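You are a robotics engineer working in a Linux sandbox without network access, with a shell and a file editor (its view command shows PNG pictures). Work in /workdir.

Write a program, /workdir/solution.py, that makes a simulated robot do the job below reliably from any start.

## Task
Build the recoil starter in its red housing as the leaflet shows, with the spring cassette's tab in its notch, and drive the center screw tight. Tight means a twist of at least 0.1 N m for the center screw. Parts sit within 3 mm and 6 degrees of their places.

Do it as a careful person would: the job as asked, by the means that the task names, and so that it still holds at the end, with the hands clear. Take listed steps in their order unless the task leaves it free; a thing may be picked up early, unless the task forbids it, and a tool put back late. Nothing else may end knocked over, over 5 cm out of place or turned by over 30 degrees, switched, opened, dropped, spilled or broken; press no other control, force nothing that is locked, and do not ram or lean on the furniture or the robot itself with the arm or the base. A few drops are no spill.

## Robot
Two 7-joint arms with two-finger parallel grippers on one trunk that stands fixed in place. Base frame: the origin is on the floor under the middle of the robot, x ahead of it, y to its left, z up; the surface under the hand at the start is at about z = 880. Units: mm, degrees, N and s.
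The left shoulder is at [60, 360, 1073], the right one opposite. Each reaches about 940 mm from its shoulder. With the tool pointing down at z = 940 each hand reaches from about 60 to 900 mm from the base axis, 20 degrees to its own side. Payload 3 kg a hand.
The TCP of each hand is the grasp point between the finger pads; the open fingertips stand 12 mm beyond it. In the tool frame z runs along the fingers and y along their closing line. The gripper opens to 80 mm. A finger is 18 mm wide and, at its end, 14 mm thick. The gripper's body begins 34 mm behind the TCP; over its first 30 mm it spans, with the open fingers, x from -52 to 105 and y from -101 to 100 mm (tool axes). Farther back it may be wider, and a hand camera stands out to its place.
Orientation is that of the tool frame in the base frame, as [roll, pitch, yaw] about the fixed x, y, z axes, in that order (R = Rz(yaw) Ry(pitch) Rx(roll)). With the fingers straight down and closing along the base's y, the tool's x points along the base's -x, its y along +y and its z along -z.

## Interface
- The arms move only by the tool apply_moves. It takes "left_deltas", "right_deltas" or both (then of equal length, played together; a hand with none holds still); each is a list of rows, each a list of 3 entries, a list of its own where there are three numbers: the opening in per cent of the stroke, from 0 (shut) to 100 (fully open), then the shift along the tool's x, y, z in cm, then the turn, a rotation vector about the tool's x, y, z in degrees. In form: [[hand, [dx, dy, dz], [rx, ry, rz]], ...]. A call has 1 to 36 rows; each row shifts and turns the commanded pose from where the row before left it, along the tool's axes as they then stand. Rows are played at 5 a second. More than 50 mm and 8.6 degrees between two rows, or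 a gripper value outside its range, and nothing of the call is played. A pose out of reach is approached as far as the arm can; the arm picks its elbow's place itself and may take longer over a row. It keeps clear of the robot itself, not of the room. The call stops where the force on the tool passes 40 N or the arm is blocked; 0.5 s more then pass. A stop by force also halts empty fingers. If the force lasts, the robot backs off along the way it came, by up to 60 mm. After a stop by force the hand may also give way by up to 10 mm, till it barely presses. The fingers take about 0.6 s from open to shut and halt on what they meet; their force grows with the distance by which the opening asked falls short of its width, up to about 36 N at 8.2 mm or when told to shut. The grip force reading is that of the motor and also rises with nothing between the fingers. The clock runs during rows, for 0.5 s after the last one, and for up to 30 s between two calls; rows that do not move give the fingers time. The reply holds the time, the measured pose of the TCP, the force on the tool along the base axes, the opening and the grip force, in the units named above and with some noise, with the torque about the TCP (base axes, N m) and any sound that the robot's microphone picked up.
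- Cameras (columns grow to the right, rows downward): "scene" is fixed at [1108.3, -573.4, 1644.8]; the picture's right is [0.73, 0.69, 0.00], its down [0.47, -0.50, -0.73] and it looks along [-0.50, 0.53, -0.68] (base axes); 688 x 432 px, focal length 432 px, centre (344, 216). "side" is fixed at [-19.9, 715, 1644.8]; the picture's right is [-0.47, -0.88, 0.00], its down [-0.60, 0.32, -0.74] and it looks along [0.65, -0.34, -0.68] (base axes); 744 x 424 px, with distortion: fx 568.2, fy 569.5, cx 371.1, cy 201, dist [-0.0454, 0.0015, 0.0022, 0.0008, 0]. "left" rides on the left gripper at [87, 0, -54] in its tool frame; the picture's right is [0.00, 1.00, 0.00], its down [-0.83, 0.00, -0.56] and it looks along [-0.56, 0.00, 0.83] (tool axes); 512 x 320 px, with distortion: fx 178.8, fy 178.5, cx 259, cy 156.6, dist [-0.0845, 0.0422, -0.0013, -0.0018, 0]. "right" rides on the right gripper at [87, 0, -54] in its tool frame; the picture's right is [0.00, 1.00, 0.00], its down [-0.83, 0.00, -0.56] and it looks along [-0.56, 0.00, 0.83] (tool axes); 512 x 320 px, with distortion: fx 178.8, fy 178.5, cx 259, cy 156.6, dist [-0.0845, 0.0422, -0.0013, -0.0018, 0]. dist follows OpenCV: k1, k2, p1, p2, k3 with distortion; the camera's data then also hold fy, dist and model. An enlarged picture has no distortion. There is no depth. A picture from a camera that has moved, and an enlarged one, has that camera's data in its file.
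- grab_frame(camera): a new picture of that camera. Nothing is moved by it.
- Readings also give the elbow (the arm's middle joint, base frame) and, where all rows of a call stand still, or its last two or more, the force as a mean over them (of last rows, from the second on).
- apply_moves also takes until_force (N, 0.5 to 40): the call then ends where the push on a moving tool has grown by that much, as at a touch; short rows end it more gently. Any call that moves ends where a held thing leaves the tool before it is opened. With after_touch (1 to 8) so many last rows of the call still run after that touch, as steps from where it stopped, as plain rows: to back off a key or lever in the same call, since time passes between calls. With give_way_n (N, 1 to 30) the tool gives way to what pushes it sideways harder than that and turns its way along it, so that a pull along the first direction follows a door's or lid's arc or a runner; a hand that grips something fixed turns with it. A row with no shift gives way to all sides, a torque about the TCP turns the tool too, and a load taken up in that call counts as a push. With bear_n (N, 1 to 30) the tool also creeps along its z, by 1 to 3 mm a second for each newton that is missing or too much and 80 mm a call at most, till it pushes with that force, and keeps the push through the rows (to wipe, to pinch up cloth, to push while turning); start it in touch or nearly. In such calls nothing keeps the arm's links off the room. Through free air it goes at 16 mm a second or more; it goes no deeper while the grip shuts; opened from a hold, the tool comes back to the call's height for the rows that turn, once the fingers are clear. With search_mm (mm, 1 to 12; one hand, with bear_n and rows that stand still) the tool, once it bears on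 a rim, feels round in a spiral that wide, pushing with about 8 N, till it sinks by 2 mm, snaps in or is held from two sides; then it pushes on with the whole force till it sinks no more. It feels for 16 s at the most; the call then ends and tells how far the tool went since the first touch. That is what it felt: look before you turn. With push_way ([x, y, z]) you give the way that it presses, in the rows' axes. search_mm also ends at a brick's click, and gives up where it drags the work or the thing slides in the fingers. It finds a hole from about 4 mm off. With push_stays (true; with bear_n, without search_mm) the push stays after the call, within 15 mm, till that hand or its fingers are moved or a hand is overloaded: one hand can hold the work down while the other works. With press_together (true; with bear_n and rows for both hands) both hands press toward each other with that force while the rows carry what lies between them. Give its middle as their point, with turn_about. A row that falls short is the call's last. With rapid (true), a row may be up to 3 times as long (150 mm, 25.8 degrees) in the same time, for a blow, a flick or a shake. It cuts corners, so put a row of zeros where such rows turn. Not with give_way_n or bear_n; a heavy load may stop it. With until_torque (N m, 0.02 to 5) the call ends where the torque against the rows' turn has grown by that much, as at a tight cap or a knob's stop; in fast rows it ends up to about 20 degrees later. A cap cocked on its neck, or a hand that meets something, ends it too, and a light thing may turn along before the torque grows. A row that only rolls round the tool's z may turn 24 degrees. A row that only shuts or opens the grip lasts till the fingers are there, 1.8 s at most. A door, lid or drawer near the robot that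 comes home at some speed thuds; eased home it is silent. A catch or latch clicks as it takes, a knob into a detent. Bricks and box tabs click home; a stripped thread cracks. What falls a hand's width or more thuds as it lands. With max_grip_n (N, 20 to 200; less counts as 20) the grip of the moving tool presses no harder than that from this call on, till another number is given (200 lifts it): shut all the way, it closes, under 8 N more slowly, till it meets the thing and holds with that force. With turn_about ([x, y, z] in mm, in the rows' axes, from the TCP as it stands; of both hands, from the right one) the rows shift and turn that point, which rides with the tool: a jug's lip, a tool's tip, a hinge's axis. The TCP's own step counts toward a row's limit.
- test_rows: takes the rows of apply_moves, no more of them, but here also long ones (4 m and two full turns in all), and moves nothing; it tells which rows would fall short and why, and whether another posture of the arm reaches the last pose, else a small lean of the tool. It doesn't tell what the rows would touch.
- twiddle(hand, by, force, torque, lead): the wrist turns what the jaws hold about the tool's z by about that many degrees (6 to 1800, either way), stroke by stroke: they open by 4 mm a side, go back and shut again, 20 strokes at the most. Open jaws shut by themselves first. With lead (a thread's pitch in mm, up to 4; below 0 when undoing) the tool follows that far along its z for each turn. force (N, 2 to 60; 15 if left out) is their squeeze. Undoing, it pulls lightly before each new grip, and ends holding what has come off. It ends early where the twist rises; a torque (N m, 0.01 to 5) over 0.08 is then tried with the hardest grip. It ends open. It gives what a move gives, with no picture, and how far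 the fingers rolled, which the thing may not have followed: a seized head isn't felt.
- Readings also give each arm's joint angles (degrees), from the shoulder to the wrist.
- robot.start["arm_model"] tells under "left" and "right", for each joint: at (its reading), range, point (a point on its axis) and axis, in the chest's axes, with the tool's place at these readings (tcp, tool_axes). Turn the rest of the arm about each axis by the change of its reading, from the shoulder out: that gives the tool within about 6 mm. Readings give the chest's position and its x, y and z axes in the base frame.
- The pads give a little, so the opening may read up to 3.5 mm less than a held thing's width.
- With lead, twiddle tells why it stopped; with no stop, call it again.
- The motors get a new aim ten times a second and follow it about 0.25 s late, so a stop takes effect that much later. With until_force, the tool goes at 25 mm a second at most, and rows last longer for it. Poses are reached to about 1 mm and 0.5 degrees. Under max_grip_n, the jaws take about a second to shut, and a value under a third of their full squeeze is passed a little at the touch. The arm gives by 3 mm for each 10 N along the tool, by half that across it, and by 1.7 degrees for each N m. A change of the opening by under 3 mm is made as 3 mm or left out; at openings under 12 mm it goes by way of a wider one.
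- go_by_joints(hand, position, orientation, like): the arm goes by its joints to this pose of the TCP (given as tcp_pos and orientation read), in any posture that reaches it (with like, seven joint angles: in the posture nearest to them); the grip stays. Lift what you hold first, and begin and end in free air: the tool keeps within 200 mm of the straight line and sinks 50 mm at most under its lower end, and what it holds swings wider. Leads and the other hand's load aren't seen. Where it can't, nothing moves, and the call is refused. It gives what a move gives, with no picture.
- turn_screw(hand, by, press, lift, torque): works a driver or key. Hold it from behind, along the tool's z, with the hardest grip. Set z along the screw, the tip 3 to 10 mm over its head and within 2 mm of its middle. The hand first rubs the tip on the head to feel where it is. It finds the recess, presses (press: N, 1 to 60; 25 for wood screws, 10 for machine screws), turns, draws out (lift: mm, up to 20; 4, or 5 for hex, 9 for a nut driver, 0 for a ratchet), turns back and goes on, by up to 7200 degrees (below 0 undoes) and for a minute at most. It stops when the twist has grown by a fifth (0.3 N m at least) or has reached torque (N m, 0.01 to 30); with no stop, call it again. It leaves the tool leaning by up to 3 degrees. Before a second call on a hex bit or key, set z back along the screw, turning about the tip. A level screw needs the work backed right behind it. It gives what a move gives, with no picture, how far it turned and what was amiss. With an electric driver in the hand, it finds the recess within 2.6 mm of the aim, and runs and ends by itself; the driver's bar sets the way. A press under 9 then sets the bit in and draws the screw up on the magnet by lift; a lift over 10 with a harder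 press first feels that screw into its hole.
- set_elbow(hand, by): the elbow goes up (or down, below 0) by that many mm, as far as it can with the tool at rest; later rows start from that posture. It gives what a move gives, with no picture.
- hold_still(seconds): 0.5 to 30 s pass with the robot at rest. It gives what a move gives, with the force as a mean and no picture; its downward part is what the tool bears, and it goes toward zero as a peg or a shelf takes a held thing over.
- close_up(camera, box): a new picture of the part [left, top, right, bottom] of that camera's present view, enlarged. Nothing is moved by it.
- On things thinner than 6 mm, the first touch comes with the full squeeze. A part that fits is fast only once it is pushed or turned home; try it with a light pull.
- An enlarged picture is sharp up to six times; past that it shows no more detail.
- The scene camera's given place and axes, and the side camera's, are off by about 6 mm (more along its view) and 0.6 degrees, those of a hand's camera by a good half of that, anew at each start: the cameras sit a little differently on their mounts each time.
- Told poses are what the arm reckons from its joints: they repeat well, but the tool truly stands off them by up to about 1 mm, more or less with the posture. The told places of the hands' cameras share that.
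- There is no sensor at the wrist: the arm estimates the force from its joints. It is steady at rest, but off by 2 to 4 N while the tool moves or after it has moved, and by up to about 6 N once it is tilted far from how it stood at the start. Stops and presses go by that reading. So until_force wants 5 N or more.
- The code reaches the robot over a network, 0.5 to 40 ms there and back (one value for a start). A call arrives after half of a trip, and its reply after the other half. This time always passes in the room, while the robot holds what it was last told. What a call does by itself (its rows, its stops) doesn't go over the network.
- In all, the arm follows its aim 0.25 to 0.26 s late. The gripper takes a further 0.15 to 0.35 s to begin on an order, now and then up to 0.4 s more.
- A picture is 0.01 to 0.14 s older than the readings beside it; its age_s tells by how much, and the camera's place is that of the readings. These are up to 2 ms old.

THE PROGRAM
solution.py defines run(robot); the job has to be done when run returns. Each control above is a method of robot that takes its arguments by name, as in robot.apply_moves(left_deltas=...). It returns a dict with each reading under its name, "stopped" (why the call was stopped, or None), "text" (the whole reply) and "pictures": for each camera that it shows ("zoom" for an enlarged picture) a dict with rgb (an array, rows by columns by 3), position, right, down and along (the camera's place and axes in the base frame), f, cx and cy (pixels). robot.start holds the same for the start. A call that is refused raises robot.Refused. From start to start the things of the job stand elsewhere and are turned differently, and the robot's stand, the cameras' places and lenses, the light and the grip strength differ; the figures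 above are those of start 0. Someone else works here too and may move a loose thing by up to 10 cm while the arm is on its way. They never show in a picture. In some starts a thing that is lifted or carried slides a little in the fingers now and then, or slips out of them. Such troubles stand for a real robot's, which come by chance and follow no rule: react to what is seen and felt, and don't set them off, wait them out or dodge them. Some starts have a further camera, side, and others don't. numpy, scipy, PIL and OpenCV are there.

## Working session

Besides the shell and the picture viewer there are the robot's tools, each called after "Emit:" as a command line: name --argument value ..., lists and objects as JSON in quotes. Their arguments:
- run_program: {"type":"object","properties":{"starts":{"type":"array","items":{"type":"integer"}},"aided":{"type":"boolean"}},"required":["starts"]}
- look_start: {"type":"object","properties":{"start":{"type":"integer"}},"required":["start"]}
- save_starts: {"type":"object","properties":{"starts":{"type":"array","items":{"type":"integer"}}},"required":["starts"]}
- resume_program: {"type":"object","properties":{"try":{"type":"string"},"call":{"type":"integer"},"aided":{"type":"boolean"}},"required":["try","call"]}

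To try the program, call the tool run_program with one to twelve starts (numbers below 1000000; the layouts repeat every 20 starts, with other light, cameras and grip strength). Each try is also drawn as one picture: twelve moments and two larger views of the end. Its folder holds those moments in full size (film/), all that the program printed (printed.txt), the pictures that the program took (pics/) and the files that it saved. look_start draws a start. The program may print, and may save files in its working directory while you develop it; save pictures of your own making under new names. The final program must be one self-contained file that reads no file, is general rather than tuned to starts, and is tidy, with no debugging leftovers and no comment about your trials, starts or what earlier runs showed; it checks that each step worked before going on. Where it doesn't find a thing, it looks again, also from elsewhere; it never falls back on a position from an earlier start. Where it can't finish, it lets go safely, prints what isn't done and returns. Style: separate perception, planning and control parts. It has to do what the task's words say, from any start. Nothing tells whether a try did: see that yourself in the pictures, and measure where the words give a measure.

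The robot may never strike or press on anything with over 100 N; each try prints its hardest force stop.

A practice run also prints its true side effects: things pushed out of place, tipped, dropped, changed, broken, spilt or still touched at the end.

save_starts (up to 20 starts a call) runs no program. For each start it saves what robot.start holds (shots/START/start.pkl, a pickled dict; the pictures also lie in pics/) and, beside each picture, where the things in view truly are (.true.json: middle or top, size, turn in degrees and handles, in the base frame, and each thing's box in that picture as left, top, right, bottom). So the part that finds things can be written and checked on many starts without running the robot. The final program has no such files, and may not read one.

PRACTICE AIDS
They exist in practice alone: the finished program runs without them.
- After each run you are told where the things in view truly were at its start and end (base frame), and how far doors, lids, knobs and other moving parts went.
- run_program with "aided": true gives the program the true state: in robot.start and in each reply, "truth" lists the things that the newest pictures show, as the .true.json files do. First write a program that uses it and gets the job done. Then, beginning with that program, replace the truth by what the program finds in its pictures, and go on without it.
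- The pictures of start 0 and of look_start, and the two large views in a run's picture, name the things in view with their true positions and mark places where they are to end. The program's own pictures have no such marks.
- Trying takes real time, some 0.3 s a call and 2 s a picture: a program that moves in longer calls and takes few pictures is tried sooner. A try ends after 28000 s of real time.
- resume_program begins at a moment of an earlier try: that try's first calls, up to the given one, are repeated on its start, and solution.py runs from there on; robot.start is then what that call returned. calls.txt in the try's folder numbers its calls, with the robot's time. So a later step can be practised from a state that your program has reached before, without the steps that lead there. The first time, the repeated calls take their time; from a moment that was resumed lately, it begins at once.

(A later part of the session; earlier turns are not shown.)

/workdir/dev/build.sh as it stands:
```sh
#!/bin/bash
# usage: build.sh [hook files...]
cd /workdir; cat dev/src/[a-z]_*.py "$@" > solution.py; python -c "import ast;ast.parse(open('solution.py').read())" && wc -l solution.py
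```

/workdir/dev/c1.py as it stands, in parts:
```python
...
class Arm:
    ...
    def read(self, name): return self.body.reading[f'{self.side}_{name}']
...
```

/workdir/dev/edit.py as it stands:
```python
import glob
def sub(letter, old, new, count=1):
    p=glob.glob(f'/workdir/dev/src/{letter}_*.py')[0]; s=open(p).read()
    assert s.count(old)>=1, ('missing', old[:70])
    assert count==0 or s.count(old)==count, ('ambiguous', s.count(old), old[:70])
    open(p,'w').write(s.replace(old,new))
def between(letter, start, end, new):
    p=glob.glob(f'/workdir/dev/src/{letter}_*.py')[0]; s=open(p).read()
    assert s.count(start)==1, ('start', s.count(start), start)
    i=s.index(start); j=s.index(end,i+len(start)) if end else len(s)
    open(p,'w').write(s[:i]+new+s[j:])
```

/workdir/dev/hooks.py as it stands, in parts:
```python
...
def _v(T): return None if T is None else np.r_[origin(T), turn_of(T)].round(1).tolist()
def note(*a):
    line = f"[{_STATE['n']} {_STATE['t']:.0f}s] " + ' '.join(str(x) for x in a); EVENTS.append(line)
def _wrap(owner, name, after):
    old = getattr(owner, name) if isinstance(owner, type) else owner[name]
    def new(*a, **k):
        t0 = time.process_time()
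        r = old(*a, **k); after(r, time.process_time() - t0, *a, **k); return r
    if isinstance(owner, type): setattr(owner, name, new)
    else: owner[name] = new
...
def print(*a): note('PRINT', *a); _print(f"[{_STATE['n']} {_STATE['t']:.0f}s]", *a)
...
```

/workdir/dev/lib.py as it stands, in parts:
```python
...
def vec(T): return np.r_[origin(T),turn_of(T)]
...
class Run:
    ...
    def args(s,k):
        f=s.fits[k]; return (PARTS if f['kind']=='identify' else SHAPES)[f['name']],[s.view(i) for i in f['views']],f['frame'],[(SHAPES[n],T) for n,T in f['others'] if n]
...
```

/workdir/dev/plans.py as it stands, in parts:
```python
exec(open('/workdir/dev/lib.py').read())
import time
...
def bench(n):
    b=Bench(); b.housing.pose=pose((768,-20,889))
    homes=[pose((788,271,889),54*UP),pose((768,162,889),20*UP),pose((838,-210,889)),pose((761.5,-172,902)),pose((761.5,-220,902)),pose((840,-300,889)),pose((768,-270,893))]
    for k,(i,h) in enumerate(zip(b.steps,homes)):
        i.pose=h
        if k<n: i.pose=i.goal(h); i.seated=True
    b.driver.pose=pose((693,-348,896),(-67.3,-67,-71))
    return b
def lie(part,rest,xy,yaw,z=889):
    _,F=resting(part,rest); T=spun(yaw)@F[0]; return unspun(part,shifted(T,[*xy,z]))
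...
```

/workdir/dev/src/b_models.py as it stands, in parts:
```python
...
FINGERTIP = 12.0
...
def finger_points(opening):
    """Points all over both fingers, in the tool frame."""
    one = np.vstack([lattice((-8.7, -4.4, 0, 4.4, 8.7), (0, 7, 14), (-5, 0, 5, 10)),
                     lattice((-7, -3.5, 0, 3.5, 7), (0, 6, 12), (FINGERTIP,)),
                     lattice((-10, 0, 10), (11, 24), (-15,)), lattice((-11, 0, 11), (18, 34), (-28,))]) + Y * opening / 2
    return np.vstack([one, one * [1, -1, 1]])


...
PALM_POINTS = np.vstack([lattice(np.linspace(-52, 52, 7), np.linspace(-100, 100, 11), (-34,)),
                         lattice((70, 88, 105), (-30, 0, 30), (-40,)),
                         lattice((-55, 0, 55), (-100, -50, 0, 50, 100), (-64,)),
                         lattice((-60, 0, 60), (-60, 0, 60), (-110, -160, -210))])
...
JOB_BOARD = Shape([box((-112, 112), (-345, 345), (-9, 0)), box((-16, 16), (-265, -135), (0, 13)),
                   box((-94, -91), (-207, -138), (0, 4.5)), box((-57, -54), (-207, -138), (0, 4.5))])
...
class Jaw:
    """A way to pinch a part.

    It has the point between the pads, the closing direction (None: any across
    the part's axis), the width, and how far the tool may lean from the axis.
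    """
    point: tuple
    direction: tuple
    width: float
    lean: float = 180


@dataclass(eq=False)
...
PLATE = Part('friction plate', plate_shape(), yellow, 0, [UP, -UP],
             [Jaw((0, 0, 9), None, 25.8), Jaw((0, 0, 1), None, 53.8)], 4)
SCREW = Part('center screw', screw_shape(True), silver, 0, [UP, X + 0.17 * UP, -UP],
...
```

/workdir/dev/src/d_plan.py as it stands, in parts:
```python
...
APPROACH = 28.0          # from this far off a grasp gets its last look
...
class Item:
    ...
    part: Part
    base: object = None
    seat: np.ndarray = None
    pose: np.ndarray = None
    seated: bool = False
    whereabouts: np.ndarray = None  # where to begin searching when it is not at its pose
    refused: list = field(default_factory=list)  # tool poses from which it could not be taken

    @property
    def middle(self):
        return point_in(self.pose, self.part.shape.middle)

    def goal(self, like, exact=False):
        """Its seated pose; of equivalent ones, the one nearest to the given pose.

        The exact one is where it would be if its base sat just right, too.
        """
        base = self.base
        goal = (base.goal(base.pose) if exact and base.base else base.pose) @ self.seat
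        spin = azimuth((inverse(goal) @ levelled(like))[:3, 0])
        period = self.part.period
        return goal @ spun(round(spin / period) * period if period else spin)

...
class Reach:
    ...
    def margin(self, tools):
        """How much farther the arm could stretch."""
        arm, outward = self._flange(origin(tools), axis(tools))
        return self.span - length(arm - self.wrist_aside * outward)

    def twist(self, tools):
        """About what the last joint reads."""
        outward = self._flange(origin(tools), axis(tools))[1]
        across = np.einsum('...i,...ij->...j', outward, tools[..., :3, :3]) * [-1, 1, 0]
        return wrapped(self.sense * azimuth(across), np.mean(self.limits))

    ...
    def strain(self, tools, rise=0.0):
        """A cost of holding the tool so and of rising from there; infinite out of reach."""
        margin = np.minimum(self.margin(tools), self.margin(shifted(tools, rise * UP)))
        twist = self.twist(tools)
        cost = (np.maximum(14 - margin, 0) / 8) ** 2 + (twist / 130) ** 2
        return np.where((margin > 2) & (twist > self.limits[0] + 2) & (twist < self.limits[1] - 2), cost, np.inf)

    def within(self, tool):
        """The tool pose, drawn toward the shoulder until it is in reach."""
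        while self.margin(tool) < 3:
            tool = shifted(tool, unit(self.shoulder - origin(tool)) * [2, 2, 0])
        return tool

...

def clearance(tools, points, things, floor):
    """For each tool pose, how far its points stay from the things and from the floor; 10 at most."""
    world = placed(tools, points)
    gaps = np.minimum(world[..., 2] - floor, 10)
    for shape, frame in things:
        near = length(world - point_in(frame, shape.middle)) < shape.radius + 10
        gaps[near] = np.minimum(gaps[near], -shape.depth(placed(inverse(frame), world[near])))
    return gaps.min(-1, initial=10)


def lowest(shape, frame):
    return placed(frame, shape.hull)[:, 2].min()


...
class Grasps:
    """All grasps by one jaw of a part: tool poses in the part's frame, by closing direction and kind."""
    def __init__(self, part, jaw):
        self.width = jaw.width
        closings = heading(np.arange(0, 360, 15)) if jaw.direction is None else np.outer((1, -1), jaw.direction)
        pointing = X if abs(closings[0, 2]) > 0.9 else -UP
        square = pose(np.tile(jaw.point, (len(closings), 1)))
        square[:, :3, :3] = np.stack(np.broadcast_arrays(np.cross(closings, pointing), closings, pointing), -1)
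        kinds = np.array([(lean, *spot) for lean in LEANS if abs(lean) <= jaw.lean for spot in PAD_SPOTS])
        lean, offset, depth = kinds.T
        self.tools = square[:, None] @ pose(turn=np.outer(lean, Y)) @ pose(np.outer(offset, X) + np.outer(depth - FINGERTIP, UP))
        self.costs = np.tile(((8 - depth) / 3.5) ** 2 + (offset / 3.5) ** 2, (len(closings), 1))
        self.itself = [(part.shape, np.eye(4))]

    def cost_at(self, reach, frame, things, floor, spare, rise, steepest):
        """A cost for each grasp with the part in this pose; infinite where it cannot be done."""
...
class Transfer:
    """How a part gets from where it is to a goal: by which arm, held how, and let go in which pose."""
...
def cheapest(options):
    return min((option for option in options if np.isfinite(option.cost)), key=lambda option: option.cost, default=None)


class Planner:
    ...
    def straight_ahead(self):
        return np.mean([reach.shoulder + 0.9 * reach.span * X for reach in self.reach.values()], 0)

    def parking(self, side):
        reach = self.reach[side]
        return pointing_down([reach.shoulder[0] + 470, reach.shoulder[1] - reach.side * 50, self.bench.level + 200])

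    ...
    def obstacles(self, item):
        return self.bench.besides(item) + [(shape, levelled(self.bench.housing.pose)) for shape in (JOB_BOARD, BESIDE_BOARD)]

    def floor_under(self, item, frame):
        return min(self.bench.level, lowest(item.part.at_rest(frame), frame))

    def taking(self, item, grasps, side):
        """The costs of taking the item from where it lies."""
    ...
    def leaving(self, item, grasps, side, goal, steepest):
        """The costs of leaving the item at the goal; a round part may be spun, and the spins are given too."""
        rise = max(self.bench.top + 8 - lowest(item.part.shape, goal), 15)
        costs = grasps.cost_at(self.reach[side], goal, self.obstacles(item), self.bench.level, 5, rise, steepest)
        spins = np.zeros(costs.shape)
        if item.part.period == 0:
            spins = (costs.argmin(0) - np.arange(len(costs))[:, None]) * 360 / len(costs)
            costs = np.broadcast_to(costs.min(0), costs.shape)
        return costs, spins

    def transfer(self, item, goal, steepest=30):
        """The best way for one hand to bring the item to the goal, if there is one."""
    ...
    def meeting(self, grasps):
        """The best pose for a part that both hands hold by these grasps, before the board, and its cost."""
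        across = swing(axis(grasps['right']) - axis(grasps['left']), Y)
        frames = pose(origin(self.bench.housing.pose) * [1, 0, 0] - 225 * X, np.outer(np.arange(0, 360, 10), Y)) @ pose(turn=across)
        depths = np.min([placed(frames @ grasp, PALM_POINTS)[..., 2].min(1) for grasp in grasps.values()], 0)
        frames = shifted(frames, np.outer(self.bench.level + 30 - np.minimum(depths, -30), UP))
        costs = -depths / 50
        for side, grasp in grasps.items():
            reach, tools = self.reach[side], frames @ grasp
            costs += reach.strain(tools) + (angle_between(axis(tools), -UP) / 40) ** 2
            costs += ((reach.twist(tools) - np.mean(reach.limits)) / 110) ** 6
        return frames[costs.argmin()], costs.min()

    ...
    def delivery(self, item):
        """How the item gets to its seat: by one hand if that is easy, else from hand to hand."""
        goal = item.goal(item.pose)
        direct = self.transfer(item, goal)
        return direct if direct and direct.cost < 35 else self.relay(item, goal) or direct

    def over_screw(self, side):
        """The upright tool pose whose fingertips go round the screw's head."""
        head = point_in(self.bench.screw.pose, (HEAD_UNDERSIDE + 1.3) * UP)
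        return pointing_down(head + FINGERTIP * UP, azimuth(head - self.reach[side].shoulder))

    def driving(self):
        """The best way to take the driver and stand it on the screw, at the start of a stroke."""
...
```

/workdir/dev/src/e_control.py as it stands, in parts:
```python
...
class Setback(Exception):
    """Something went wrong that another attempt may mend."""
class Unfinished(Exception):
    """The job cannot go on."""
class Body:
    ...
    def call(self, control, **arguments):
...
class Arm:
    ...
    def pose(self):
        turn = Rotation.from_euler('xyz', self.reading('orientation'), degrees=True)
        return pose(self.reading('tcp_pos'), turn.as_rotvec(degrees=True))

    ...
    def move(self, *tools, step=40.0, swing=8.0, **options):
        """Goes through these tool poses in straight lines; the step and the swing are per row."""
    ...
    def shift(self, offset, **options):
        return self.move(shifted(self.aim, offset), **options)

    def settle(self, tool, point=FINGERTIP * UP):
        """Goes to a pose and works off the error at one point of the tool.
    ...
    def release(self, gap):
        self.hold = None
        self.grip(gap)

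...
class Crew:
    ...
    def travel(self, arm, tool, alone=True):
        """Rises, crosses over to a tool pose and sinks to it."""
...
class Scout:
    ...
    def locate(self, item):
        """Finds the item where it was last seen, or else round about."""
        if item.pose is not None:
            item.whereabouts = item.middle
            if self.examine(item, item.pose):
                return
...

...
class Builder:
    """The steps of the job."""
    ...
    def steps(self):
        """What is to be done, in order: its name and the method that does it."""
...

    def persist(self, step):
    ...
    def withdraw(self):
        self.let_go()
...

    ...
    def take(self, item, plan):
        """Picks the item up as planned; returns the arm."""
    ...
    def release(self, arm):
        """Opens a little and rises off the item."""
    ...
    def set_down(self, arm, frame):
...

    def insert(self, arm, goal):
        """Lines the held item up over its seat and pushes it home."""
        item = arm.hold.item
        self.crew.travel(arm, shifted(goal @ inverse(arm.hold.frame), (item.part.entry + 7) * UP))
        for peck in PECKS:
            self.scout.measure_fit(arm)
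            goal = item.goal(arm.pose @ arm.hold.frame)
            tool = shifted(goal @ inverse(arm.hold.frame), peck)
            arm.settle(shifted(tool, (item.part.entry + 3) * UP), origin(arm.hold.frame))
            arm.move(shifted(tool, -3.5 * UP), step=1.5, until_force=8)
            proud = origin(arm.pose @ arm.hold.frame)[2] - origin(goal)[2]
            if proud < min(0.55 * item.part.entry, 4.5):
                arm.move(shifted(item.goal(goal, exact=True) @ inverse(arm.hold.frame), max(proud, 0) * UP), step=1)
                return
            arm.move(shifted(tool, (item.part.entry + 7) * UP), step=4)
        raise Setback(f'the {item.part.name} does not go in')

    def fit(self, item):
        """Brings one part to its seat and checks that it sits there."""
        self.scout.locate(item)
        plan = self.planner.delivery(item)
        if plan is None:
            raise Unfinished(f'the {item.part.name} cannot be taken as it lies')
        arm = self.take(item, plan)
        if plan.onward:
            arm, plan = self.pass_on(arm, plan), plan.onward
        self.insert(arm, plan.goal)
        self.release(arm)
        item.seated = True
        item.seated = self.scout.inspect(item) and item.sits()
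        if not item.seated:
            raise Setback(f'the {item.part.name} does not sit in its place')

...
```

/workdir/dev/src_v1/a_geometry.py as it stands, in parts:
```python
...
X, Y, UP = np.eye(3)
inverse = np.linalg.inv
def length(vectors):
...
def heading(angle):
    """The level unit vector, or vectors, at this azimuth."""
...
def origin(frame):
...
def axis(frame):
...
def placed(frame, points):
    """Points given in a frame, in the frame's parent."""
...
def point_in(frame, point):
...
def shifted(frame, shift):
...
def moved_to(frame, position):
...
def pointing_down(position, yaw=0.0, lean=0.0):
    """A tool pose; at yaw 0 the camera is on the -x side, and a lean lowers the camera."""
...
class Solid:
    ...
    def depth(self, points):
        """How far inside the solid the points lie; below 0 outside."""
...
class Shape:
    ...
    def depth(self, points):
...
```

```bash
cd /workdir && cat > /tmp/ed.py <<'E'
import sys; sys.path.insert(0,'/workdir/dev')
from edit import *
sub('d','''    def over_screw(self, side):''','''    def nudge(self, item):
        """The best straight push with shut fingers that brings the item into the open, if there is one."""
        things, floor = self.obstacles(item), lowest(item.part.shape, item.pose)
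        body = placed(item.pose, item.part.shape.hull[::5])
        surroundings = np.vstack([item.middle + heading(np.arange(0, 360, 15)) * radius + (radius - 15) * UP / 2
                                  for radius in (15, 25, 35, 45)])
        options = []
        for bearing, turn in itertools.product(range(0, 360, 15), range(0, 360, 90)):
            way = heading(bearing)
            tool = pointing_down([*item.middle[:2], floor + FINGERTIP + 1.5], bearing + turn)
            tool = shifted(tool, way * ((body @ way).min() - (placed(tool, finger_points(0)[:60]) @ way).max() - 2))
            runs = np.arange(0, 71, 5)
            shifts = pose(np.outer(runs, way))
            gaps = np.minimum(clearance(shifts @ tool, np.vstack([finger_points(0), PALM_POINTS]), things, floor),
                              clearance(shifts, body[body[:, 2] > floor + 2], things, floor))
            blocked = np.mean(clearance(shifts[:, None] @ pose(surroundings), np.zeros((1, 3)), things, floor) < 0, 1)
            for side, reach in self.reach.items():
                costs = np.maximum.accumulate(np.where(gaps > 0.8, reach.strain(shifts @ tool, 20), np.inf))
                costs = np.where(runs >= 20, costs + 50 * blocked + runs / 20, np.inf)
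                options.append(Transfer(side, inverse(item.pose) @ tool, 0, shifts[costs.argmin()] @ item.pose, costs.min()))
        return cheapest(options)

    def over_screw(self, side):''')
sub('e','''    def insert(self, arm, goal):''','''    def nudge(self, item):
        """Pushes an item that the fingers cannot get round to where there is room."""
        plan = self.planner.nudge(item)
        if plan is None:
            raise Unfinished(f'the {item.part.name} cannot be taken as it lies')
        arm, start = self.crew.arms[plan.side], item.pose @ plan.grasp
        arm.gap = plan.width
        self.crew.travel(arm, shifted(start, APPROACH * UP))
        arm.settle(shifted(start, 14 * UP))
        if arm.move(start, step=2, until_force=8):
            arm.shift(UP)
        arm.move(plan.goal @ plan.grasp, step=3, until_force=10)
        arm.shift(15 * UP, step=4)
        item.pose, item.whereabouts, item.refused = None, origin(plan.goal), []

    def insert(self, arm, goal):''')
sub('e','''        if plan is None:
            raise Unfinished(f'the {item.part.name} cannot be taken as it lies')
        arm = self.take(item, plan)
        if plan.onward:''','''        if plan is None:
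            self.nudge(item)
            raise Setback(f'the {item.part.name} lay too cramped to be taken')
        arm = self.take(item, plan)
        if plan.onward:''')
E
python /tmp/ed.py; cat > /tmp/t1.py <<'E'
__name__='x'
exec(open('/workdir/dev/plans.py').read())
print(finger_points(0).shape, finger_points(0)[:60].min(0), finger_points(0)[:60].max(0))
for n,rest,xy,yaw in [(3,Y,(755,-117),0),(3,Y,(755,-117),90),(3,-Y,(755,-117),45),(6,X+.17*UP,(730,-250),120),(6,X+.17*UP,(745,-200),90)]:
    b=bench(n); P=Planner(start,b); it=b.steps[n]; it.pose=lie(it.part,rest,xy,yaw)
    t=time.time(); p=P.nudge(it)
    print(it.part.name,rest,xy,yaw,'%.1fs'%(time.time()-t), p and (p.side,vec(it.pose@p.grasp),origin(p.goal)-origin(it.pose),p.cost))
    if p:
        it.pose=p.goal; q=P.delivery(it); print('    then',q and q.cost)
E
OMP_NUM_THREADS=1 python /tmp/t1.py
```

```text
(174, 3) [-8.7  0.  -5. ] [ 8.7 14.  10. ]
pawl [0. 1. 0.] (755, -117) 0 0.6s ('right', array([ 741.48, -105.52,  902.5 ,  -90.  ,  155.88,    0.  ]), array([ 25.98, -15.  ,   0.  ]), np.float64(1.6008884701586654))
    then None
pawl [0. 1. 0.] (755, -117) 90 0.6s ('right', array([ 745.53, -113.8 ,  902.5 , -109.58,  142.8 ,    0.  ]), array([ 43.47, -11.65,   0.  ]), np.float64(2.9641485955480027))
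    then None
pawl [-0. -1. -0.] (755, -117) 45 0.6s ('right', array([ 742.35, -113.81,  902.5 , -109.58,  142.8 ,    0.  ]), array([ 38.64, -10.35,   0.  ]), np.float64(2.191441316508271))
    then 24.24210956389198
center screw [1.   0.   0.17] (730, -250) 120 0.5s ('right', array([ 726.87, -234.35,  902.5 ,    0.  ,  180.  ,    0.  ]), array([  0., -35.,   0.]), np.float64(1.7567463663841387))
    then 19.216255242050714
center screw [1.   0.   0.17] (745, -200) 90 0.5s None
```

```bash
cd /workdir && cat > /tmp/ed.py <<'E'
import sys; sys.path.insert(0,'/workdir/dev')
from edit import *
between('d','''    def nudge(self, item):''','''    def over_screw(self, side):''','''    def nudge(self, item):
        """The best straight push with shut fingers that brings the item into the open, if there is one."""
        things, floor = self.obstacles(item), lowest(item.part.shape, item.pose)
        body, hand = placed(item.pose, item.part.shape.hull[::5]), np.vstack([finger_points(0), PALM_POINTS])
        surroundings = item.middle + np.vstack([heading(np.arange(0, 360, 20)) * radius for radius in range(12, 48, 5)])
        runs, options = np.arange(0, 81, 8), []
        for bearing in range(0, 360, 15):
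            way, shifts = heading(bearing), pose(np.outer(runs, heading(bearing)))
            free = clearance(shifts, body[body[:, 2] > floor + 2], things, floor) > 0
            cramped = np.mean(clearance(shifts @ pose(surroundings[:, None]), np.zeros((1, 3)), things, floor) < 0, 0)
            for turn, aside in itertools.product(range(0, 360, 90), (0, -5, 5)):
                tool = pointing_down([*item.middle[:2], floor + FINGERTIP + 1.5] + aside * heading(bearing + 90), bearing + turn)
                tool = shifted(tool, way * ((body @ way).min() - (placed(tool, hand[hand[:, 2] > 0]) @ way).max() - 2))
                clear = free & (clearance(shifts @ tool, hand, things, floor) > 0.8)
                for side, reach in self.reach.items():
                    costs = np.maximum.accumulate(np.where(clear, reach.strain(shifts @ tool, 20), np.inf))
                    costs = np.where(runs > 20, costs + 100 * cramped + runs / 30 + abs(aside) / 2, np.inf)
                    options.append(Transfer(side, inverse(item.pose) @ tool, 0, shifts[costs.argmin()] @ item.pose, costs.min()))
        return cheapest(options)

''')
E
python /tmp/ed.py; OMP_NUM_THREADS=1 python /tmp/t1.py
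```

```text
(174, 3) [-8.7  0.  -5. ] [ 8.7 14.  10. ]Traceback (most recent call last):
  File "/tmp/t1.py", line 6, in <module>
    t=time.time(); p=P.nudge(it)
                     ~~~~~~~^^^^
  File "dev/src/d_plan.py", line 364, in nudge
    cramped = np.mean(clearance(shifts @ pose(surroundings[:, None]), np.zeros((1, 3)), things, floor) < 0, 0)
                                         ~~~~^^^^^^^^^^^^^^^^^^^^^^^
  File "dev/src/a_geometry.py", line 55, in pose
    result[..., :3, :3] = Rotation.from_rotvec(np.radians(turn)).as_matrix()
                          ~~~~~~~~~~~~~~~~~~~~^^^^^^^^^^^^^^^^^^
  File "scipy/spatial/transform/_rotation.pyx", line 1280, in scipy.spatial.transform._rotation.Rotation.from_rotvec
ValueError: Expected `rot_vec` to have shape (3,) or (N, 3), got (144, 1, 3)
```

```bash
cd /workdir && cat > /tmp/ed.py <<'E'
import sys; sys.path.insert(0,'/workdir/dev')
from edit import *
between('d','''def clearance(tools''','''def lowest(''','''def gaps(points, things, floor):
    """How far each point stays from the things and from the floor; 10 at most."""
    result = np.minimum(points[..., 2] - floor, 10)
    for shape, frame in things:
        near = length(points - point_in(frame, shape.middle)) < shape.radius + 10
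        result[near] = np.minimum(result[near], -shape.depth(placed(inverse(frame), points[near])))
    return result


def clearance(tools, points, things, floor):
    """For each tool pose, the least gap of its points."""
    return gaps(placed(tools, points), things, floor).min(-1, initial=10)


''')
sub('d','''np.mean(clearance(shifts @ pose(surroundings[:, None]), np.zeros((1, 3)), things, floor) < 0, 0)''','''np.mean(gaps(placed(shifts, surroundings), things, floor) < 0, 1)''')
E
python /tmp/ed.py; OMP_NUM_THREADS=1 python /tmp/t1.py
```

```text
(174, 3) [-8.7  0.  -5. ] [ 8.7 14.  10. ]
pawl [0. 1. 0.] (755, -117) 0 0.8s ('right', array([ 726.47, -106.12,  902.5 , -109.58,  142.8 ,    0.  ]), array([ 69.55, -18.63,   0.  ]), np.float64(2.5940681014185287))
    then None
pawl [0. 1. 0.] (755, -117) 90 0.8s ('right', array([ 732.01, -110.17,  902.5 , -109.58,  142.8 ,    0.  ]), array([ 69.55, -18.63,   0.  ]), np.float64(2.5968491256259933))
    then None
pawl [-0. -1. -0.] (755, -117) 45 0.8s ('right', array([ 728.83, -110.18,  902.5 , -109.58,  142.8 ,    0.  ]), array([ 69.55, -18.63,   0.  ]), np.float64(2.5963754735640814))
    then 22.00461987483755
center screw [1.   0.   0.17] (730, -250) 120 0.7s ('right', array([ 732.94, -221.92,  902.5 ,   23.49,  178.46,   -0.  ]), array([-16.56, -61.82,   0.  ]), np.float64(2.175209281700376))
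    then None
center screw [1.   0.   0.17] (745, -200) 90 0.7s ('right', array([ 740.  , -218.71,  902.5 ,    0.  ,  180.  ,    0.  ]), array([ 0., 64.,  0.]), np.float64(14.372267806047917))
    then 22.680867497440502
```

```bash
cd /workdir && cat > /tmp/t2.py <<'E'
__name__='x'
exec(open('/workdir/dev/plans.py').read())
for n,rest,xy,yaw in [(3,Y,(824,-136),0),(3,Y,(824,-136),90),(3,Y,(824,-136),180),(3,Y,(824,-136),270),(3,Y,(700,-60),0)]:
    b=bench(n); P=Planner(start,b); it=b.steps[n]; it.pose=lie(it.part,rest,xy,yaw)
    print(it.part.name,rest,xy,yaw)
    for jaw in it.part.jaws[1:]:
        g=Grasps(it.part,jaw)
        for side in ['right']:
            c=P.taking(it,g,side); 
            T=(it.pose@g.tools)[np.isfinite(c)]
            print('   ',jaw.width,side,'take',np.isfinite(c).sum(),c.min().round(1), np.unique(axis(g.tools[np.isfinite(c)]).round(2),axis=0).tolist(), P.reach[side].margin(T).max(initial=-1))
    p=P.delivery(it); print('   ->',p and p.cost)
E
OMP_NUM_THREADS=1 python /tmp/t2.py
```

```text
pawl [0. 1. 0.] (824, -136) 0
    9.1 right take 0 inf [] -1.0
    7 right take 11 7.4 [[0.0, -1.0, -0.0], [0.0, -0.98, -0.17], [0.0, -0.94, -0.34], [0.0, -0.87, -0.5]] 40.88174347835104
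   -> None
pawl [0. 1. 0.] (824, -136) 90
    9.1 right take 27 5.8 [[0.0, -1.0, 0.0], [0.17, -0.98, 0.0], [0.34, -0.94, 0.0], [0.5, -0.87, 0.0]] 32.678322015041545
    7 right take 4 6.9 [[0.0, -1.0, -0.0]] 26.699033092232526
   -> None
pawl [0. 1. 0.] (824, -136) 180
    9.1 right take 12 5.3 [[0.0, -1.0, 0.0]] 20.679866162133635
    7 right take 0 inf [] -1.0
   -> None
pawl [0. 1. 0.] (824, -136) 270
    9.1 right take 20 4.8 [[-0.5, -0.87, 0.0], [-0.34, -0.94, 0.0], [-0.17, -0.98, 0.0], [0.0, -1.0, 0.0]] 35.23884174907221
    7 right take 0 inf [] -1.0
   -> None
pawl [0. 1. 0.] (700, -60) 0
    9.1 right take 0 inf [] -1.0
    7 right take 0 inf [] -1.0
   -> None
```

```bash
cd /workdir && cat > /tmp/t2.py <<'E'
__name__='x'
exec(open('/workdir/dev/plans.py').read())
for n in (3,4):
    b=bench(n); P=Planner(start,b); it=b.steps[n]; it.pose=lie(it.part,Y,(824,-136),90)
    g=Grasps(it.part,it.part.jaws[0]); goal=it.goal(it.pose); print(vec(goal))
    for side in P.reach:
        l,_=P.leaving(it,g,side,goal,30); ok=np.isfinite(l)
        A=axis(g.tools[ok]).round(2); XX=g.tools[ok][:,:3,0].round(1)
        u,inv=np.unique(np.c_[A,XX],axis=0,return_inverse=True)
        print(n,side)
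        for k,a in enumerate(u): print('    ',a,(inv==k).sum(),l[ok][inv==k].min().round(1),P.reach[side].twist(goal@g.tools[ok][inv==k][0]).round())
E
OMP_NUM_THREADS=1 python /tmp/t2.py
```

```text
[759.84 -38.92 926.75   0.     0.     0.  ]
3 left
     [-0.07 -0.42 -0.91 -0.2  -0.9   0.4 ] 9 9.0 104.0
     [-0.07 -0.42 -0.91  0.2   0.9  -0.4 ] 9 8.7 -76.0
     [-0.06 -0.34 -0.94 -0.2  -0.9   0.3 ] 9 7.9 105.0
     [-0.06 -0.34 -0.94  0.2   0.9  -0.3 ] 9 7.6 -75.0
     [-0.04 -0.25 -0.97 -0.2  -1.    0.3 ] 7 7.9 106.0
     [-0.04 -0.25 -0.97  0.2   1.   -0.3 ] 7 7.5 -74.0
3 right
     [-0.03 -0.17 -0.98 -0.2  -1.    0.2 ] 3 8.6 -55.0
     [-0.02 -0.09 -1.   -0.2  -1.    0.1 ] 12 3.8 -55.0
     [ 0.   0.  -1.  -0.2 -1.   0. ] 12 2.8 -56.0
     [ 0.02  0.09 -1.   -0.2  -1.   -0.1 ] 12 3.4 -57.0
     [ 0.03  0.17 -0.98 -0.2  -1.   -0.2 ] 12 4.3 -58.0
     [ 0.04  0.25 -0.97 -0.2  -1.   -0.3 ] 10 5.3 -59.0
     [ 0.06  0.34 -0.94 -0.2  -0.9  -0.3 ] 10 6.8 -61.0
     [ 0.07  0.42 -0.91 -0.2  -0.9  -0.4 ] 9 8.6 -62.0
[776.16  -1.08 926.75   0.     0.   180.  ]
4 left
     [-0.02 -0.09 -1.   -0.2  -1.    0.1 ] 8 5.8 -72.0
     [-0.02 -0.09 -1.    0.2   1.   -0.1 ] 8 6.2 108.0
     [ 0.   0.  -1.  -0.2 -1.   0. ] 12 3.4 -73.0
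     [ 0.   0.  -1.   0.2  1.   0. ] 12 3.8 107.0
     [ 0.02  0.09 -1.   -0.2  -1.   -0.1 ] 12 3.7 -74.0
     [ 0.02  0.09 -1.    0.2   1.    0.1 ] 12 4.0 106.0
     [ 0.03  0.17 -0.98 -0.2  -1.   -0.2 ] 12 4.5 -75.0
     [ 0.03  0.17 -0.98  0.2   1.    0.2 ] 12 4.9 105.0
     [ 0.04  0.25 -0.97 -0.2  -1.   -0.3 ] 10 5.7 -76.0
     [ 0.04  0.25 -0.97  0.2   1.    0.3 ] 10 6.0 104.0
     [ 0.06  0.34 -0.94 -0.2  -0.9  -0.3 ] 10 7.2 -77.0
     [ 0.06  0.34 -0.94  0.2   0.9   0.3 ] 10 7.5 103.0
     [ 0.07  0.42 -0.91 -0.2  -0.9  -0.4 ] 9 9.0 -79.0
     [ 0.07  0.42 -0.91  0.2   0.9   0.4 ] 9 9.3 101.0
4 right
     [-0.07 -0.42 -0.91  0.2   0.9  -0.4 ] 9 8.3 -59.0
     [-0.06 -0.34 -0.94  0.2   0.9  -0.3 ] 9 6.6 -58.0
     [-0.04 -0.25 -0.97  0.2   1.   -0.3 ] 10 5.3 -56.0
     [-0.03 -0.17 -0.98  0.2   1.   -0.2 ] 11 4.1 -55.0
     [-0.02 -0.09 -1.    0.2   1.   -0.1 ] 12 3.6 -54.0
     [ 0.   0.  -1.   0.2  1.   0. ] 12 3.4 -53.0
```

```bash
cd /workdir && cat > /tmp/ed.py <<'E'
import sys; sys.path.insert(0,'/workdir/dev')
from edit import *
sub('d','''    def parking(self, side):''','''    @property
    def open_spot(self):
        """A place on the table, before the board, where both hands have room."""
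        housing = origin(self.bench.housing.pose)
        return np.array([housing[0] - 225, self.straight_ahead[1], housing[2] + JOB_BOARD.solids[0].low])

    def parking(self, side):''')
sub('d','''        costs = grasps.cost_at(self.reach[side], goal, self.obstacles(item), self.bench.level, 5, rise, steepest)''',
'''        costs = grasps.cost_at(self.reach[side], goal, self.obstacles(item), self.floor_under(item, goal), 5, rise, steepest)''')
sub('d','''"""The best pose for a part that both hands hold by these grasps, before the board, and its cost."""''','''"""The best pose for a part that both hands hold by these grasps, over the open spot, and its cost."""''')
sub('d','''pose(origin(self.bench.housing.pose) * [1, 0, 0] - 225 * X, np''','''pose(self.open_spot * [1, 1, 0], np''')
sub('d','''    def nudge(self, item):''','''    def removal(self, item):
        """The best way to lay the item on the open spot, somewhat turned, if there is one."""
        foot = np.array([*item.middle[:2], lowest(item.part.shape, item.pose)])
        goals = [pose(self.open_spot, turn * UP) @ shifted(item.pose, -foot) for turn in (-40, 40)]
        return cheapest(filter(None, (self.transfer(item, goal, 48) for goal in goals)))

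    def nudge(self, item):''')
sub('e','''    def nudge(self, item):
        """Pushes an item that the fingers cannot get round to where there is room."""
        plan = self.planner.nudge(item)
''','''    def make_room(self, item):
        """Lays the item out in the open or, where the fingers cannot get round it, pushes it clear."""
        plan = self.planner.removal(item)
        if plan:
            self.set_down(self.take(item, plan), plan.goal)
            return
        plan = self.planner.nudge(item)
''')
sub('e','''            self.nudge(item)
            raise Setback(f'the {item.part.name} lay too cramped to be taken')''','''            self.make_room(item)
            raise Setback(f'the {item.part.name} had to be moved first')''')
E
python /tmp/ed.py; cat > /tmp/t3.py <<'E'
import sys
seed=int(sys.argv[1]); __name__='x'
exec(open('/workdir/dev/plans.py').read())
rng=np.random.default_rng(seed)
for trial in range(14):
    n=rng.choice([3,4,3,4,6,6,2,5]); b=bench(n); P=Planner(start,b); it=b.steps[n]
    rests=it.part.rests[1:]; rest=rests[rng.integers(len(rests))]
    while True:
        xy=(rng.uniform(700,850),rng.uniform(-310,-90)); yaw=rng.uniform(0,360); it.pose=lie(it.part,rest,xy,yaw)
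        h=placed(it.pose,it.part.shape.hull); 
        if gaps(h[h[:,2]>890],P.obstacles(it),889).min()>0: break
    out=f'{n} {it.part.name} {rest} {np.round(xy)} {yaw:.0f}:'; t=time.time()
    for k in range(5):
        p=P.delivery(it)
        if p: out+=f' {"RELAY" if p.onward else "DIRECT"} {p.side} {p.width}>{p.onward and p.onward.width} {p.cost:.0f}'; break
        p=P.removal(it)
        if p: out+=f' remove({p.cost:.0f})'; it.pose=p.goal; continue
        p=P.nudge(it)
        if p: out+=f' nudge({p.cost:.0f})->{origin(p.goal)[:2].round()}'; it.pose=p.goal; continue
        out+=' STUCK'; break
    print(out,'%.0fs'%(time.time()-t),flush=True)
E
(OMP_NUM_THREADS=1 python /tmp/t3.py 1 > /tmp/o1 2>&1 &  OMP_NUM_THREADS=1 python /tmp/t3.py 2 > /tmp/o2 2>&1; wait; cat /tmp/o1 /tmp/o2)
```

```text
4 pawl [-0. -1. -0.] [ 813. -192.] 119: remove(10) RELAY left 7>30 18 13s
4 pawl [-0. -0. -1.] [ 813. -248.] 175: RELAY right 7>30 18 6s
3 pawl [-0. -0. -1.] [ 844. -151.] 195: RELAY right 7>30 20 7s
5 friction plate [-0. -0. -1.] [ 796. -122.] 213: RELAY right 53.8>53.8 15 13s
3 pawl [-0. -0. -1.] [ 826. -198.] 184: RELAY right 7>30 20 7s
3 pawl [-0. -0. -1.] [ 722. -130.] 246: RELAY left 7>30 21 11s
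2 friction collar [1. 0. 0.] [ 818. -268.] 289: RELAY right 9.6>22.9 10 7s
3 pawl [0. 1. 0.] [ 712. -122.] 310: RELAY left 7>30 24 8s
2 friction collar [1. 0. 0.] [ 797. -152.] 301: RELAY right 9.6>22.9 10 5s
5 friction plate [-0. -0. -1.] [ 838. -128.] 319: RELAY right 53.8>53.8 15 11s
3 pawl [-0. -1. -0.] [ 737. -141.] 76: RELAY right 9.1>30 22 5s
2 friction collar [1. 0. 0.] [ 709. -128.] 59: remove(2) RELAY left 9.6>22.9 11 22s
2 friction collar [1. 0. 0.] [ 727. -223.] 2: remove(2) RELAY left 9.6>22.9 11 19s
6 center screw [1.   0.   0.17] [ 765. -119.] 228: RELAY right 6>10.8 19 10s
2 friction collar [1. 0. 0.] [ 745. -131.] 33: RELAY right 9.6>22.9 11 5s
3 pawl [-0. -1. -0.] [ 809. -269.] 20: remove(10) RELAY right 7>30 20 14s
6 center screw [-0. -0. -1.] [ 799. -186.] 54: RELAY right 6>10.8 14 11s
3 pawl [-0. -0. -1.] [ 800. -217.] 228: RELAY right 7>30 22 8s
4 pawl [-0. -0. -1.] [ 802. -224.] 67: RELAY right 7>30 19 7s
5 friction plate [-0. -0. -1.] [ 816. -240.] 333: RELAY right 53.8>53.8 14 12s
4 pawl [-0. -1. -0.] [ 804. -286.] 38: nudge(2)->[ 785. -349.] nudge(1)->[ 791. -372.] nudge(4)->[ 767. -372.] nudge(4)->[ 743. -372.] nudge(4)->[ 719. -372.] 25s
5 friction plate [-0. -0. -1.] [ 833. -160.] 306: RELAY right 53.8>53.8 15 11s
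4 pawl [-0. -1. -0.] [ 829. -214.] 321: remove(7) RELAY left 9.1>30 22 12s
6 center screw [1.   0.   0.17] [ 824. -200.] 249: RELAY right 6>10.8 19 11s
6 center screw [-0. -0. -1.] [ 835. -126.] 139: RELAY right 6>10.8 16 9s
3 pawl [-0. -0. -1.] [ 789. -142.] 147: RELAY right 7>30 21 7s
5 friction plate [-0. -0. -1.] [ 825. -288.] 162: RELAY right 53.8>53.8 14 11s
6 center screw [1.   0.   0.17] [ 793. -199.] 337: RELAY right 6>10.8 20 8s
```

```bash
cd /workdir && cat > /tmp/ed.py <<'E'
import sys; sys.path.insert(0,'/workdir/dev')
from edit import *
sub('b','''    It has the point between the pads, the closing direction (None: any across
    the part's axis), the width, and how far the tool may lean from the axis.
''','''    It has the point between the pads, the closing direction (None: any across
    the part's axis), the width, how far the tool may lean from the axis, and
    a cost if it holds less well than another.
''')
sub('b','''    lean: float = 180
''','''    lean: float = 180
    cost: float = 0
''')
sub('b','''Jaw((0, 0, 1), None, 53.8)]''','''Jaw((0, 0, 1), None, 53.8, cost=4)]''')
sub('d','''np.tile(((8 - depth) / 3.5) ** 2 + (offset / 3.5) ** 2, (len''','''np.tile(jaw.cost + ((8 - depth) / 3.5) ** 2 + (offset / 3.5) ** 2, (len''')
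sub('d','''            for turn, aside in itertools.product(range(0, 360, 90), (0, -5, 5)):''','''            drawback = 100 * cramped + runs / 60 + length(item.middle + origin(shifts) - self.open_spot) / 15
            for turn, aside in itertools.product(range(0, 360, 90), (0, -5, 5)):''')
sub('d','''costs + 100 * cramped + runs / 30 + abs(aside) / 2''','''costs + drawback + abs(aside) / 2''')
E
python /tmp/ed.py
cat >> dev/hooks.py <<'E'
def _tr(pl, item, r):
    if r is None: return None
    s = (r.side, r.width, _v(r.grasp), 'cost', round(float(r.cost), 1), 'goal', _v(r.goal), 'twist', pl.reach[r.side].twist(r.goal @ r.grasp).round())
    return s + (('ONWARD', _tr(pl, item, r.onward)) if r.onward else ())
for _k in ('relay', 'nudge', 'removal'): _wrap(Planner, _k, lambda r, dt, pl, item, *a, _k=_k: note(_k.upper(), item.part.name, _tr(pl, item, r), f'{dt:.1f}s'))
_wrap(Builder, 'pass_on', lambda r, dt, *a: note('PASSED', r.side, r.opening))
E
cat > dev/drops.py <<'E'
DROP = {DROPS}
def _drop(b, item, rng):
    b.scout.locate(item)
    goal = item.goal(item.pose) if item.base else moved_to(item.pose, origin(b.bench.housing.pose))
    plan = b.planner.transfer(item, goal) if item.base else b.planner.driving()
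    src = item.middle
    arm = b.take(item, plan)
    share = rng.uniform(*SHARE)
    end = plan.goal @ plan.grasp
    p = origin(arm.pose) * (1 - share) + origin(end) * share + rng.normal(size=3) * 12
    p[2] = b.bench.top + 35
    route = b.crew.reach(arm).route(arm.aim, end, b.bench.top + 10)
    tool = moved_to(route[int(share * (len(route) - 1))] if item.base else arm.aim, p)
    b.crew.travel(arm, b.crew.reach(arm).within(tool))
    arm.release(arm.opening + 20)
    item.pose, item.whereabouts = None, origin(arm.pose)
    r = b.crew.body.call('close_up', camera='scene', box=[0, 0, 688, 432])
    note('DROPPED', item.part.name, origin(arm.pose), [(t['name'], t['centre'], t['yaw'], t['tilt']) for t in _STATE['truth'] if item.part.name.split()[-1] in t['name']])
SHARE = (0.1, 0.55)
def _run(robot):
    b = Builder(robot)
    rng = np.random.default_rng(int(robot.start['pictures']['scene']['rgb'].sum()) % 100000)
    try:
        for name, step in b.steps():
            item = step.args[0] if isinstance(step, partial) else b.bench.driver if step == b.tighten else None
            if item and item.part.name in DROP:
                if item is b.bench.driver: b.scout.locate(item); b.driver_home = item.pose
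                b.persist(lambda: _drop(b, item, rng))
            b.persist(step)
            note('DONE', name)
        print('built')
    except Unfinished as e:
        print('STOPPED', e)
    finally:
        b.withdraw()
E
sed "s/{DROPS}/{'pawl', 'center screw'}/" dev/drops.py > /tmp/x.py; dev/build.sh dev/hooks.py /tmp/x.py
```

```text
1936 solution.py
```

Emit:
run_program --starts '[20,21]' --aided true

```text
start 20: the program ran to its end; ended at 223 s after 152 calls; force stops 0; side effects: none; picture: runs/019_start20/film.png
truly, at the start (base frame, mm): spring cassette middle [785.0, 268.0, 894.0], turned -35.0 degrees; rope reel middle [768.0, 162.0, 902.0], turned -70.0 degrees; starter pawl middle [772.0, -172.0, 902.0], turned -90.0 degrees; starter pawl middle [772.0, -220.0, 902.0], turned -90.0 degrees; friction collar middle [838.0, -210.0, 894.0], turned -90.0 degrees; friction plate middle [840.0, -300.0, 894.0], turned -90.0 degrees; center screw middle [768.0, -270.0, 902.0], turned -90.0 degrees; cross screwdriver middle [694.0, -248.0, 904.0], turned -90.0 degrees; starter housing middle [777.0, -1.0, 915.0], turned -90.0 degrees; starter job board middle [768.0, -20.0, 903.0], turned -90.0 degrees
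truly, at the end (base frame, mm): spring cassette middle [764.0, -20.0, 899.0], turned -91.0 degrees; rope reel middle [768.0, 162.0, 902.0], turned -70.0 degrees; starter pawl middle [772.0, -172.0, 902.0], turned -90.0 degrees; starter pawl middle [772.0, -220.0, 902.0], turned -90.0 degrees; friction collar middle [838.0, -210.0, 894.0], turned -90.0 degrees; friction plate middle [840.0, -300.0, 894.0], turned -90.0 degrees; center screw middle [768.0, -270.0, 902.0], turned -90.0 degrees; cross screwdriver middle [694.0, -248.0, 904.0], turned -90.0 degrees; starter leaflet middle [651.0, 642.0, 1013.0], turned -66.0 degrees; maple block middle [770.0, -590.0, 915.0], turned 100.0 degrees; starter job board middle [768.0, -20.0, 903.0], turned -90.0 degrees; starter housing middle [777.0, -1.0, 915.0], turned -90.0 degrees
truly, parts that move: measuring drawer slides from 0 (shut) to 352 (open) mm: 0 at the start, 0 to 0 on the way, 0 at the end; spanners drawer slides from 0 (shut) to 352 (open) mm: 0 at the start, 0 to 0 on the way, 0 at the end; tire inflator pressure dial turns from 0 (shut) to 120 (open) degrees: 0 at the start, 0 to 0 on the way, 0 at the end; tire inflator start button slides from 0 (shut) to 4 (open) mm: -0 at the start, -0 to -0 on the way, -0 at the end; locks drawer slides from 0 (shut) to 352 (open) mm: 0 at the start, 0 to 0 on the way, 0 at the end
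[108 162s] Trying again: the spring cassette does not sit in its place.
tion.py", line 876, in sits
    return away < 2 and difference(goal, self.pose)[1] < 4 and self.base.sits()
                                                               ~~~~~~~~~~~~~~^^
  File "solution.py", line 1849, in new
    r = old(*a, **k); after(r, time.process_time() - t0, *a, **k); return r
                      ~~~~~^^^^^^^^^^^^^^^^^^^^^^^^^^^^^^^^^^^^^^
  File "solution.py", line 1887, in <lambda>
    _wrap(Item, 'sits', lambda r, dt, item: note('SITS', item.part.name, r, _v(inverse(item.goal(item.pose)) @ item.pose)))
                                                                                       ~~~~~~~~~^^^^^^^^^^^
  File "solution.py", line 866, in goal
    goal = (base.goal(base.pose) if exact and base.base else base.pose) @ self.seat
                                                             ^^^^^^^^^
AttributeError: 'NoneType' object has no attribute 'pose'

start 21: the program ran to its end; ended at 155 s after 102 calls; force stops 0; side effects: none; picture: runs/019_start21/film.png
truly, at the start (base frame, mm): spring cassette middle [785.0, 268.0, 894.0], turned -35.0 degrees; rope reel middle [768.0, 162.0, 902.0], turned -70.0 degrees; starter pawl middle [772.0, -172.0, 902.0], turned -90.0 degrees; starter pawl middle [772.0, -220.0, 902.0], turned -90.0 degrees; friction collar middle [838.0, -210.0, 894.0], turned -90.0 degrees; friction plate middle [840.0, -300.0, 894.0], turned -90.0 degrees; center screw middle [768.0, -270.0, 902.0], turned -90.0 degrees; cross screwdriver middle [694.0, -248.0, 904.0], turned -90.0 degrees; starter housing middle [777.0, -1.0, 915.0], turned -90.0 degrees; starter job board middle [768.0, -20.0, 903.0],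 turned -90.0 degrees
truly, at the end (base frame, mm): spring cassette middle [764.0, -20.0, 899.0], turned -90.0 degrees; rope reel middle [768.0, 162.0, 902.0], turned -70.0 degrees; starter pawl middle [772.0, -172.0, 902.0], turned -90.0 degrees; starter pawl middle [772.0, -220.0, 902.0], turned -90.0 degrees; friction collar middle [838.0, -210.0, 894.0], turned -90.0 degrees; friction plate middle [840.0, -300.0, 894.0], turned -90.0 degrees; center screw middle [768.0, -270.0, 902.0], turned -90.0 degrees; cross screwdriver middle [694.0, -248.0, 904.0], turned -90.0 degrees; starter leaflet middle [717.0, 588.0, 1013.0], turned -71.0 degrees; maple block middle [770.0, -590.0, 915.0], turned 100.0 degrees; starter job board middle [768.0, -20.0, 903.0], turned -90.0 degrees; starter housing middle [777.0, -1.0, 915.0], turned -90.0 degrees
truly, parts that move: measuring drawer slides from 0 (shut) to 352 (open) mm: 0 at the start, 0 to 0 on the way, 0 at the end; spanners drawer slides from 0 (shut) to 352 (open) mm: 0 at the start, 0 to 0 on the way, 0 at the end; tire inflator pressure dial turns from 0 (shut) to 120 (open) degrees: 0 at the start, 0 to 0 on the way, 0 at the end; tire inflator start button slides from 0 (shut) to 4 (open) mm: -0 at the start, -0 to -0 on the way, -0 at the end; locks drawer slides from 0 (shut) to 352 (open) mm: 0 at the start, 0 to 0 on the way, 0 at the end
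tion.py", line 876, in sits
    return away < 2 and difference(goal, self.pose)[1] < 4 and self.base.sits()
                                                               ~~~~~~~~~~~~~~^^
  File "solution.py", line 1849, in new
    r = old(*a, **k); after(r, time.process_time() - t0, *a, **k); return r
                      ~~~~~^^^^^^^^^^^^^^^^^^^^^^^^^^^^^^^^^^^^^^
  File "solution.py", line 1887, in <lambda>
    _wrap(Item, 'sits', lambda r, dt, item: note('SITS', item.part.name, r, _v(inverse(item.goal(item.pose)) @ item.pose)))
                                                                                       ~~~~~~~~~^^^^^^^^^^^
  File "solution.py", line 866, in goal
    goal = (base.goal(base.pose) if exact and base.base else base.pose) @ self.seat
                                                             ^^^^^^^^^
AttributeError: 'NoneType' object has no attribute 'pose'
```

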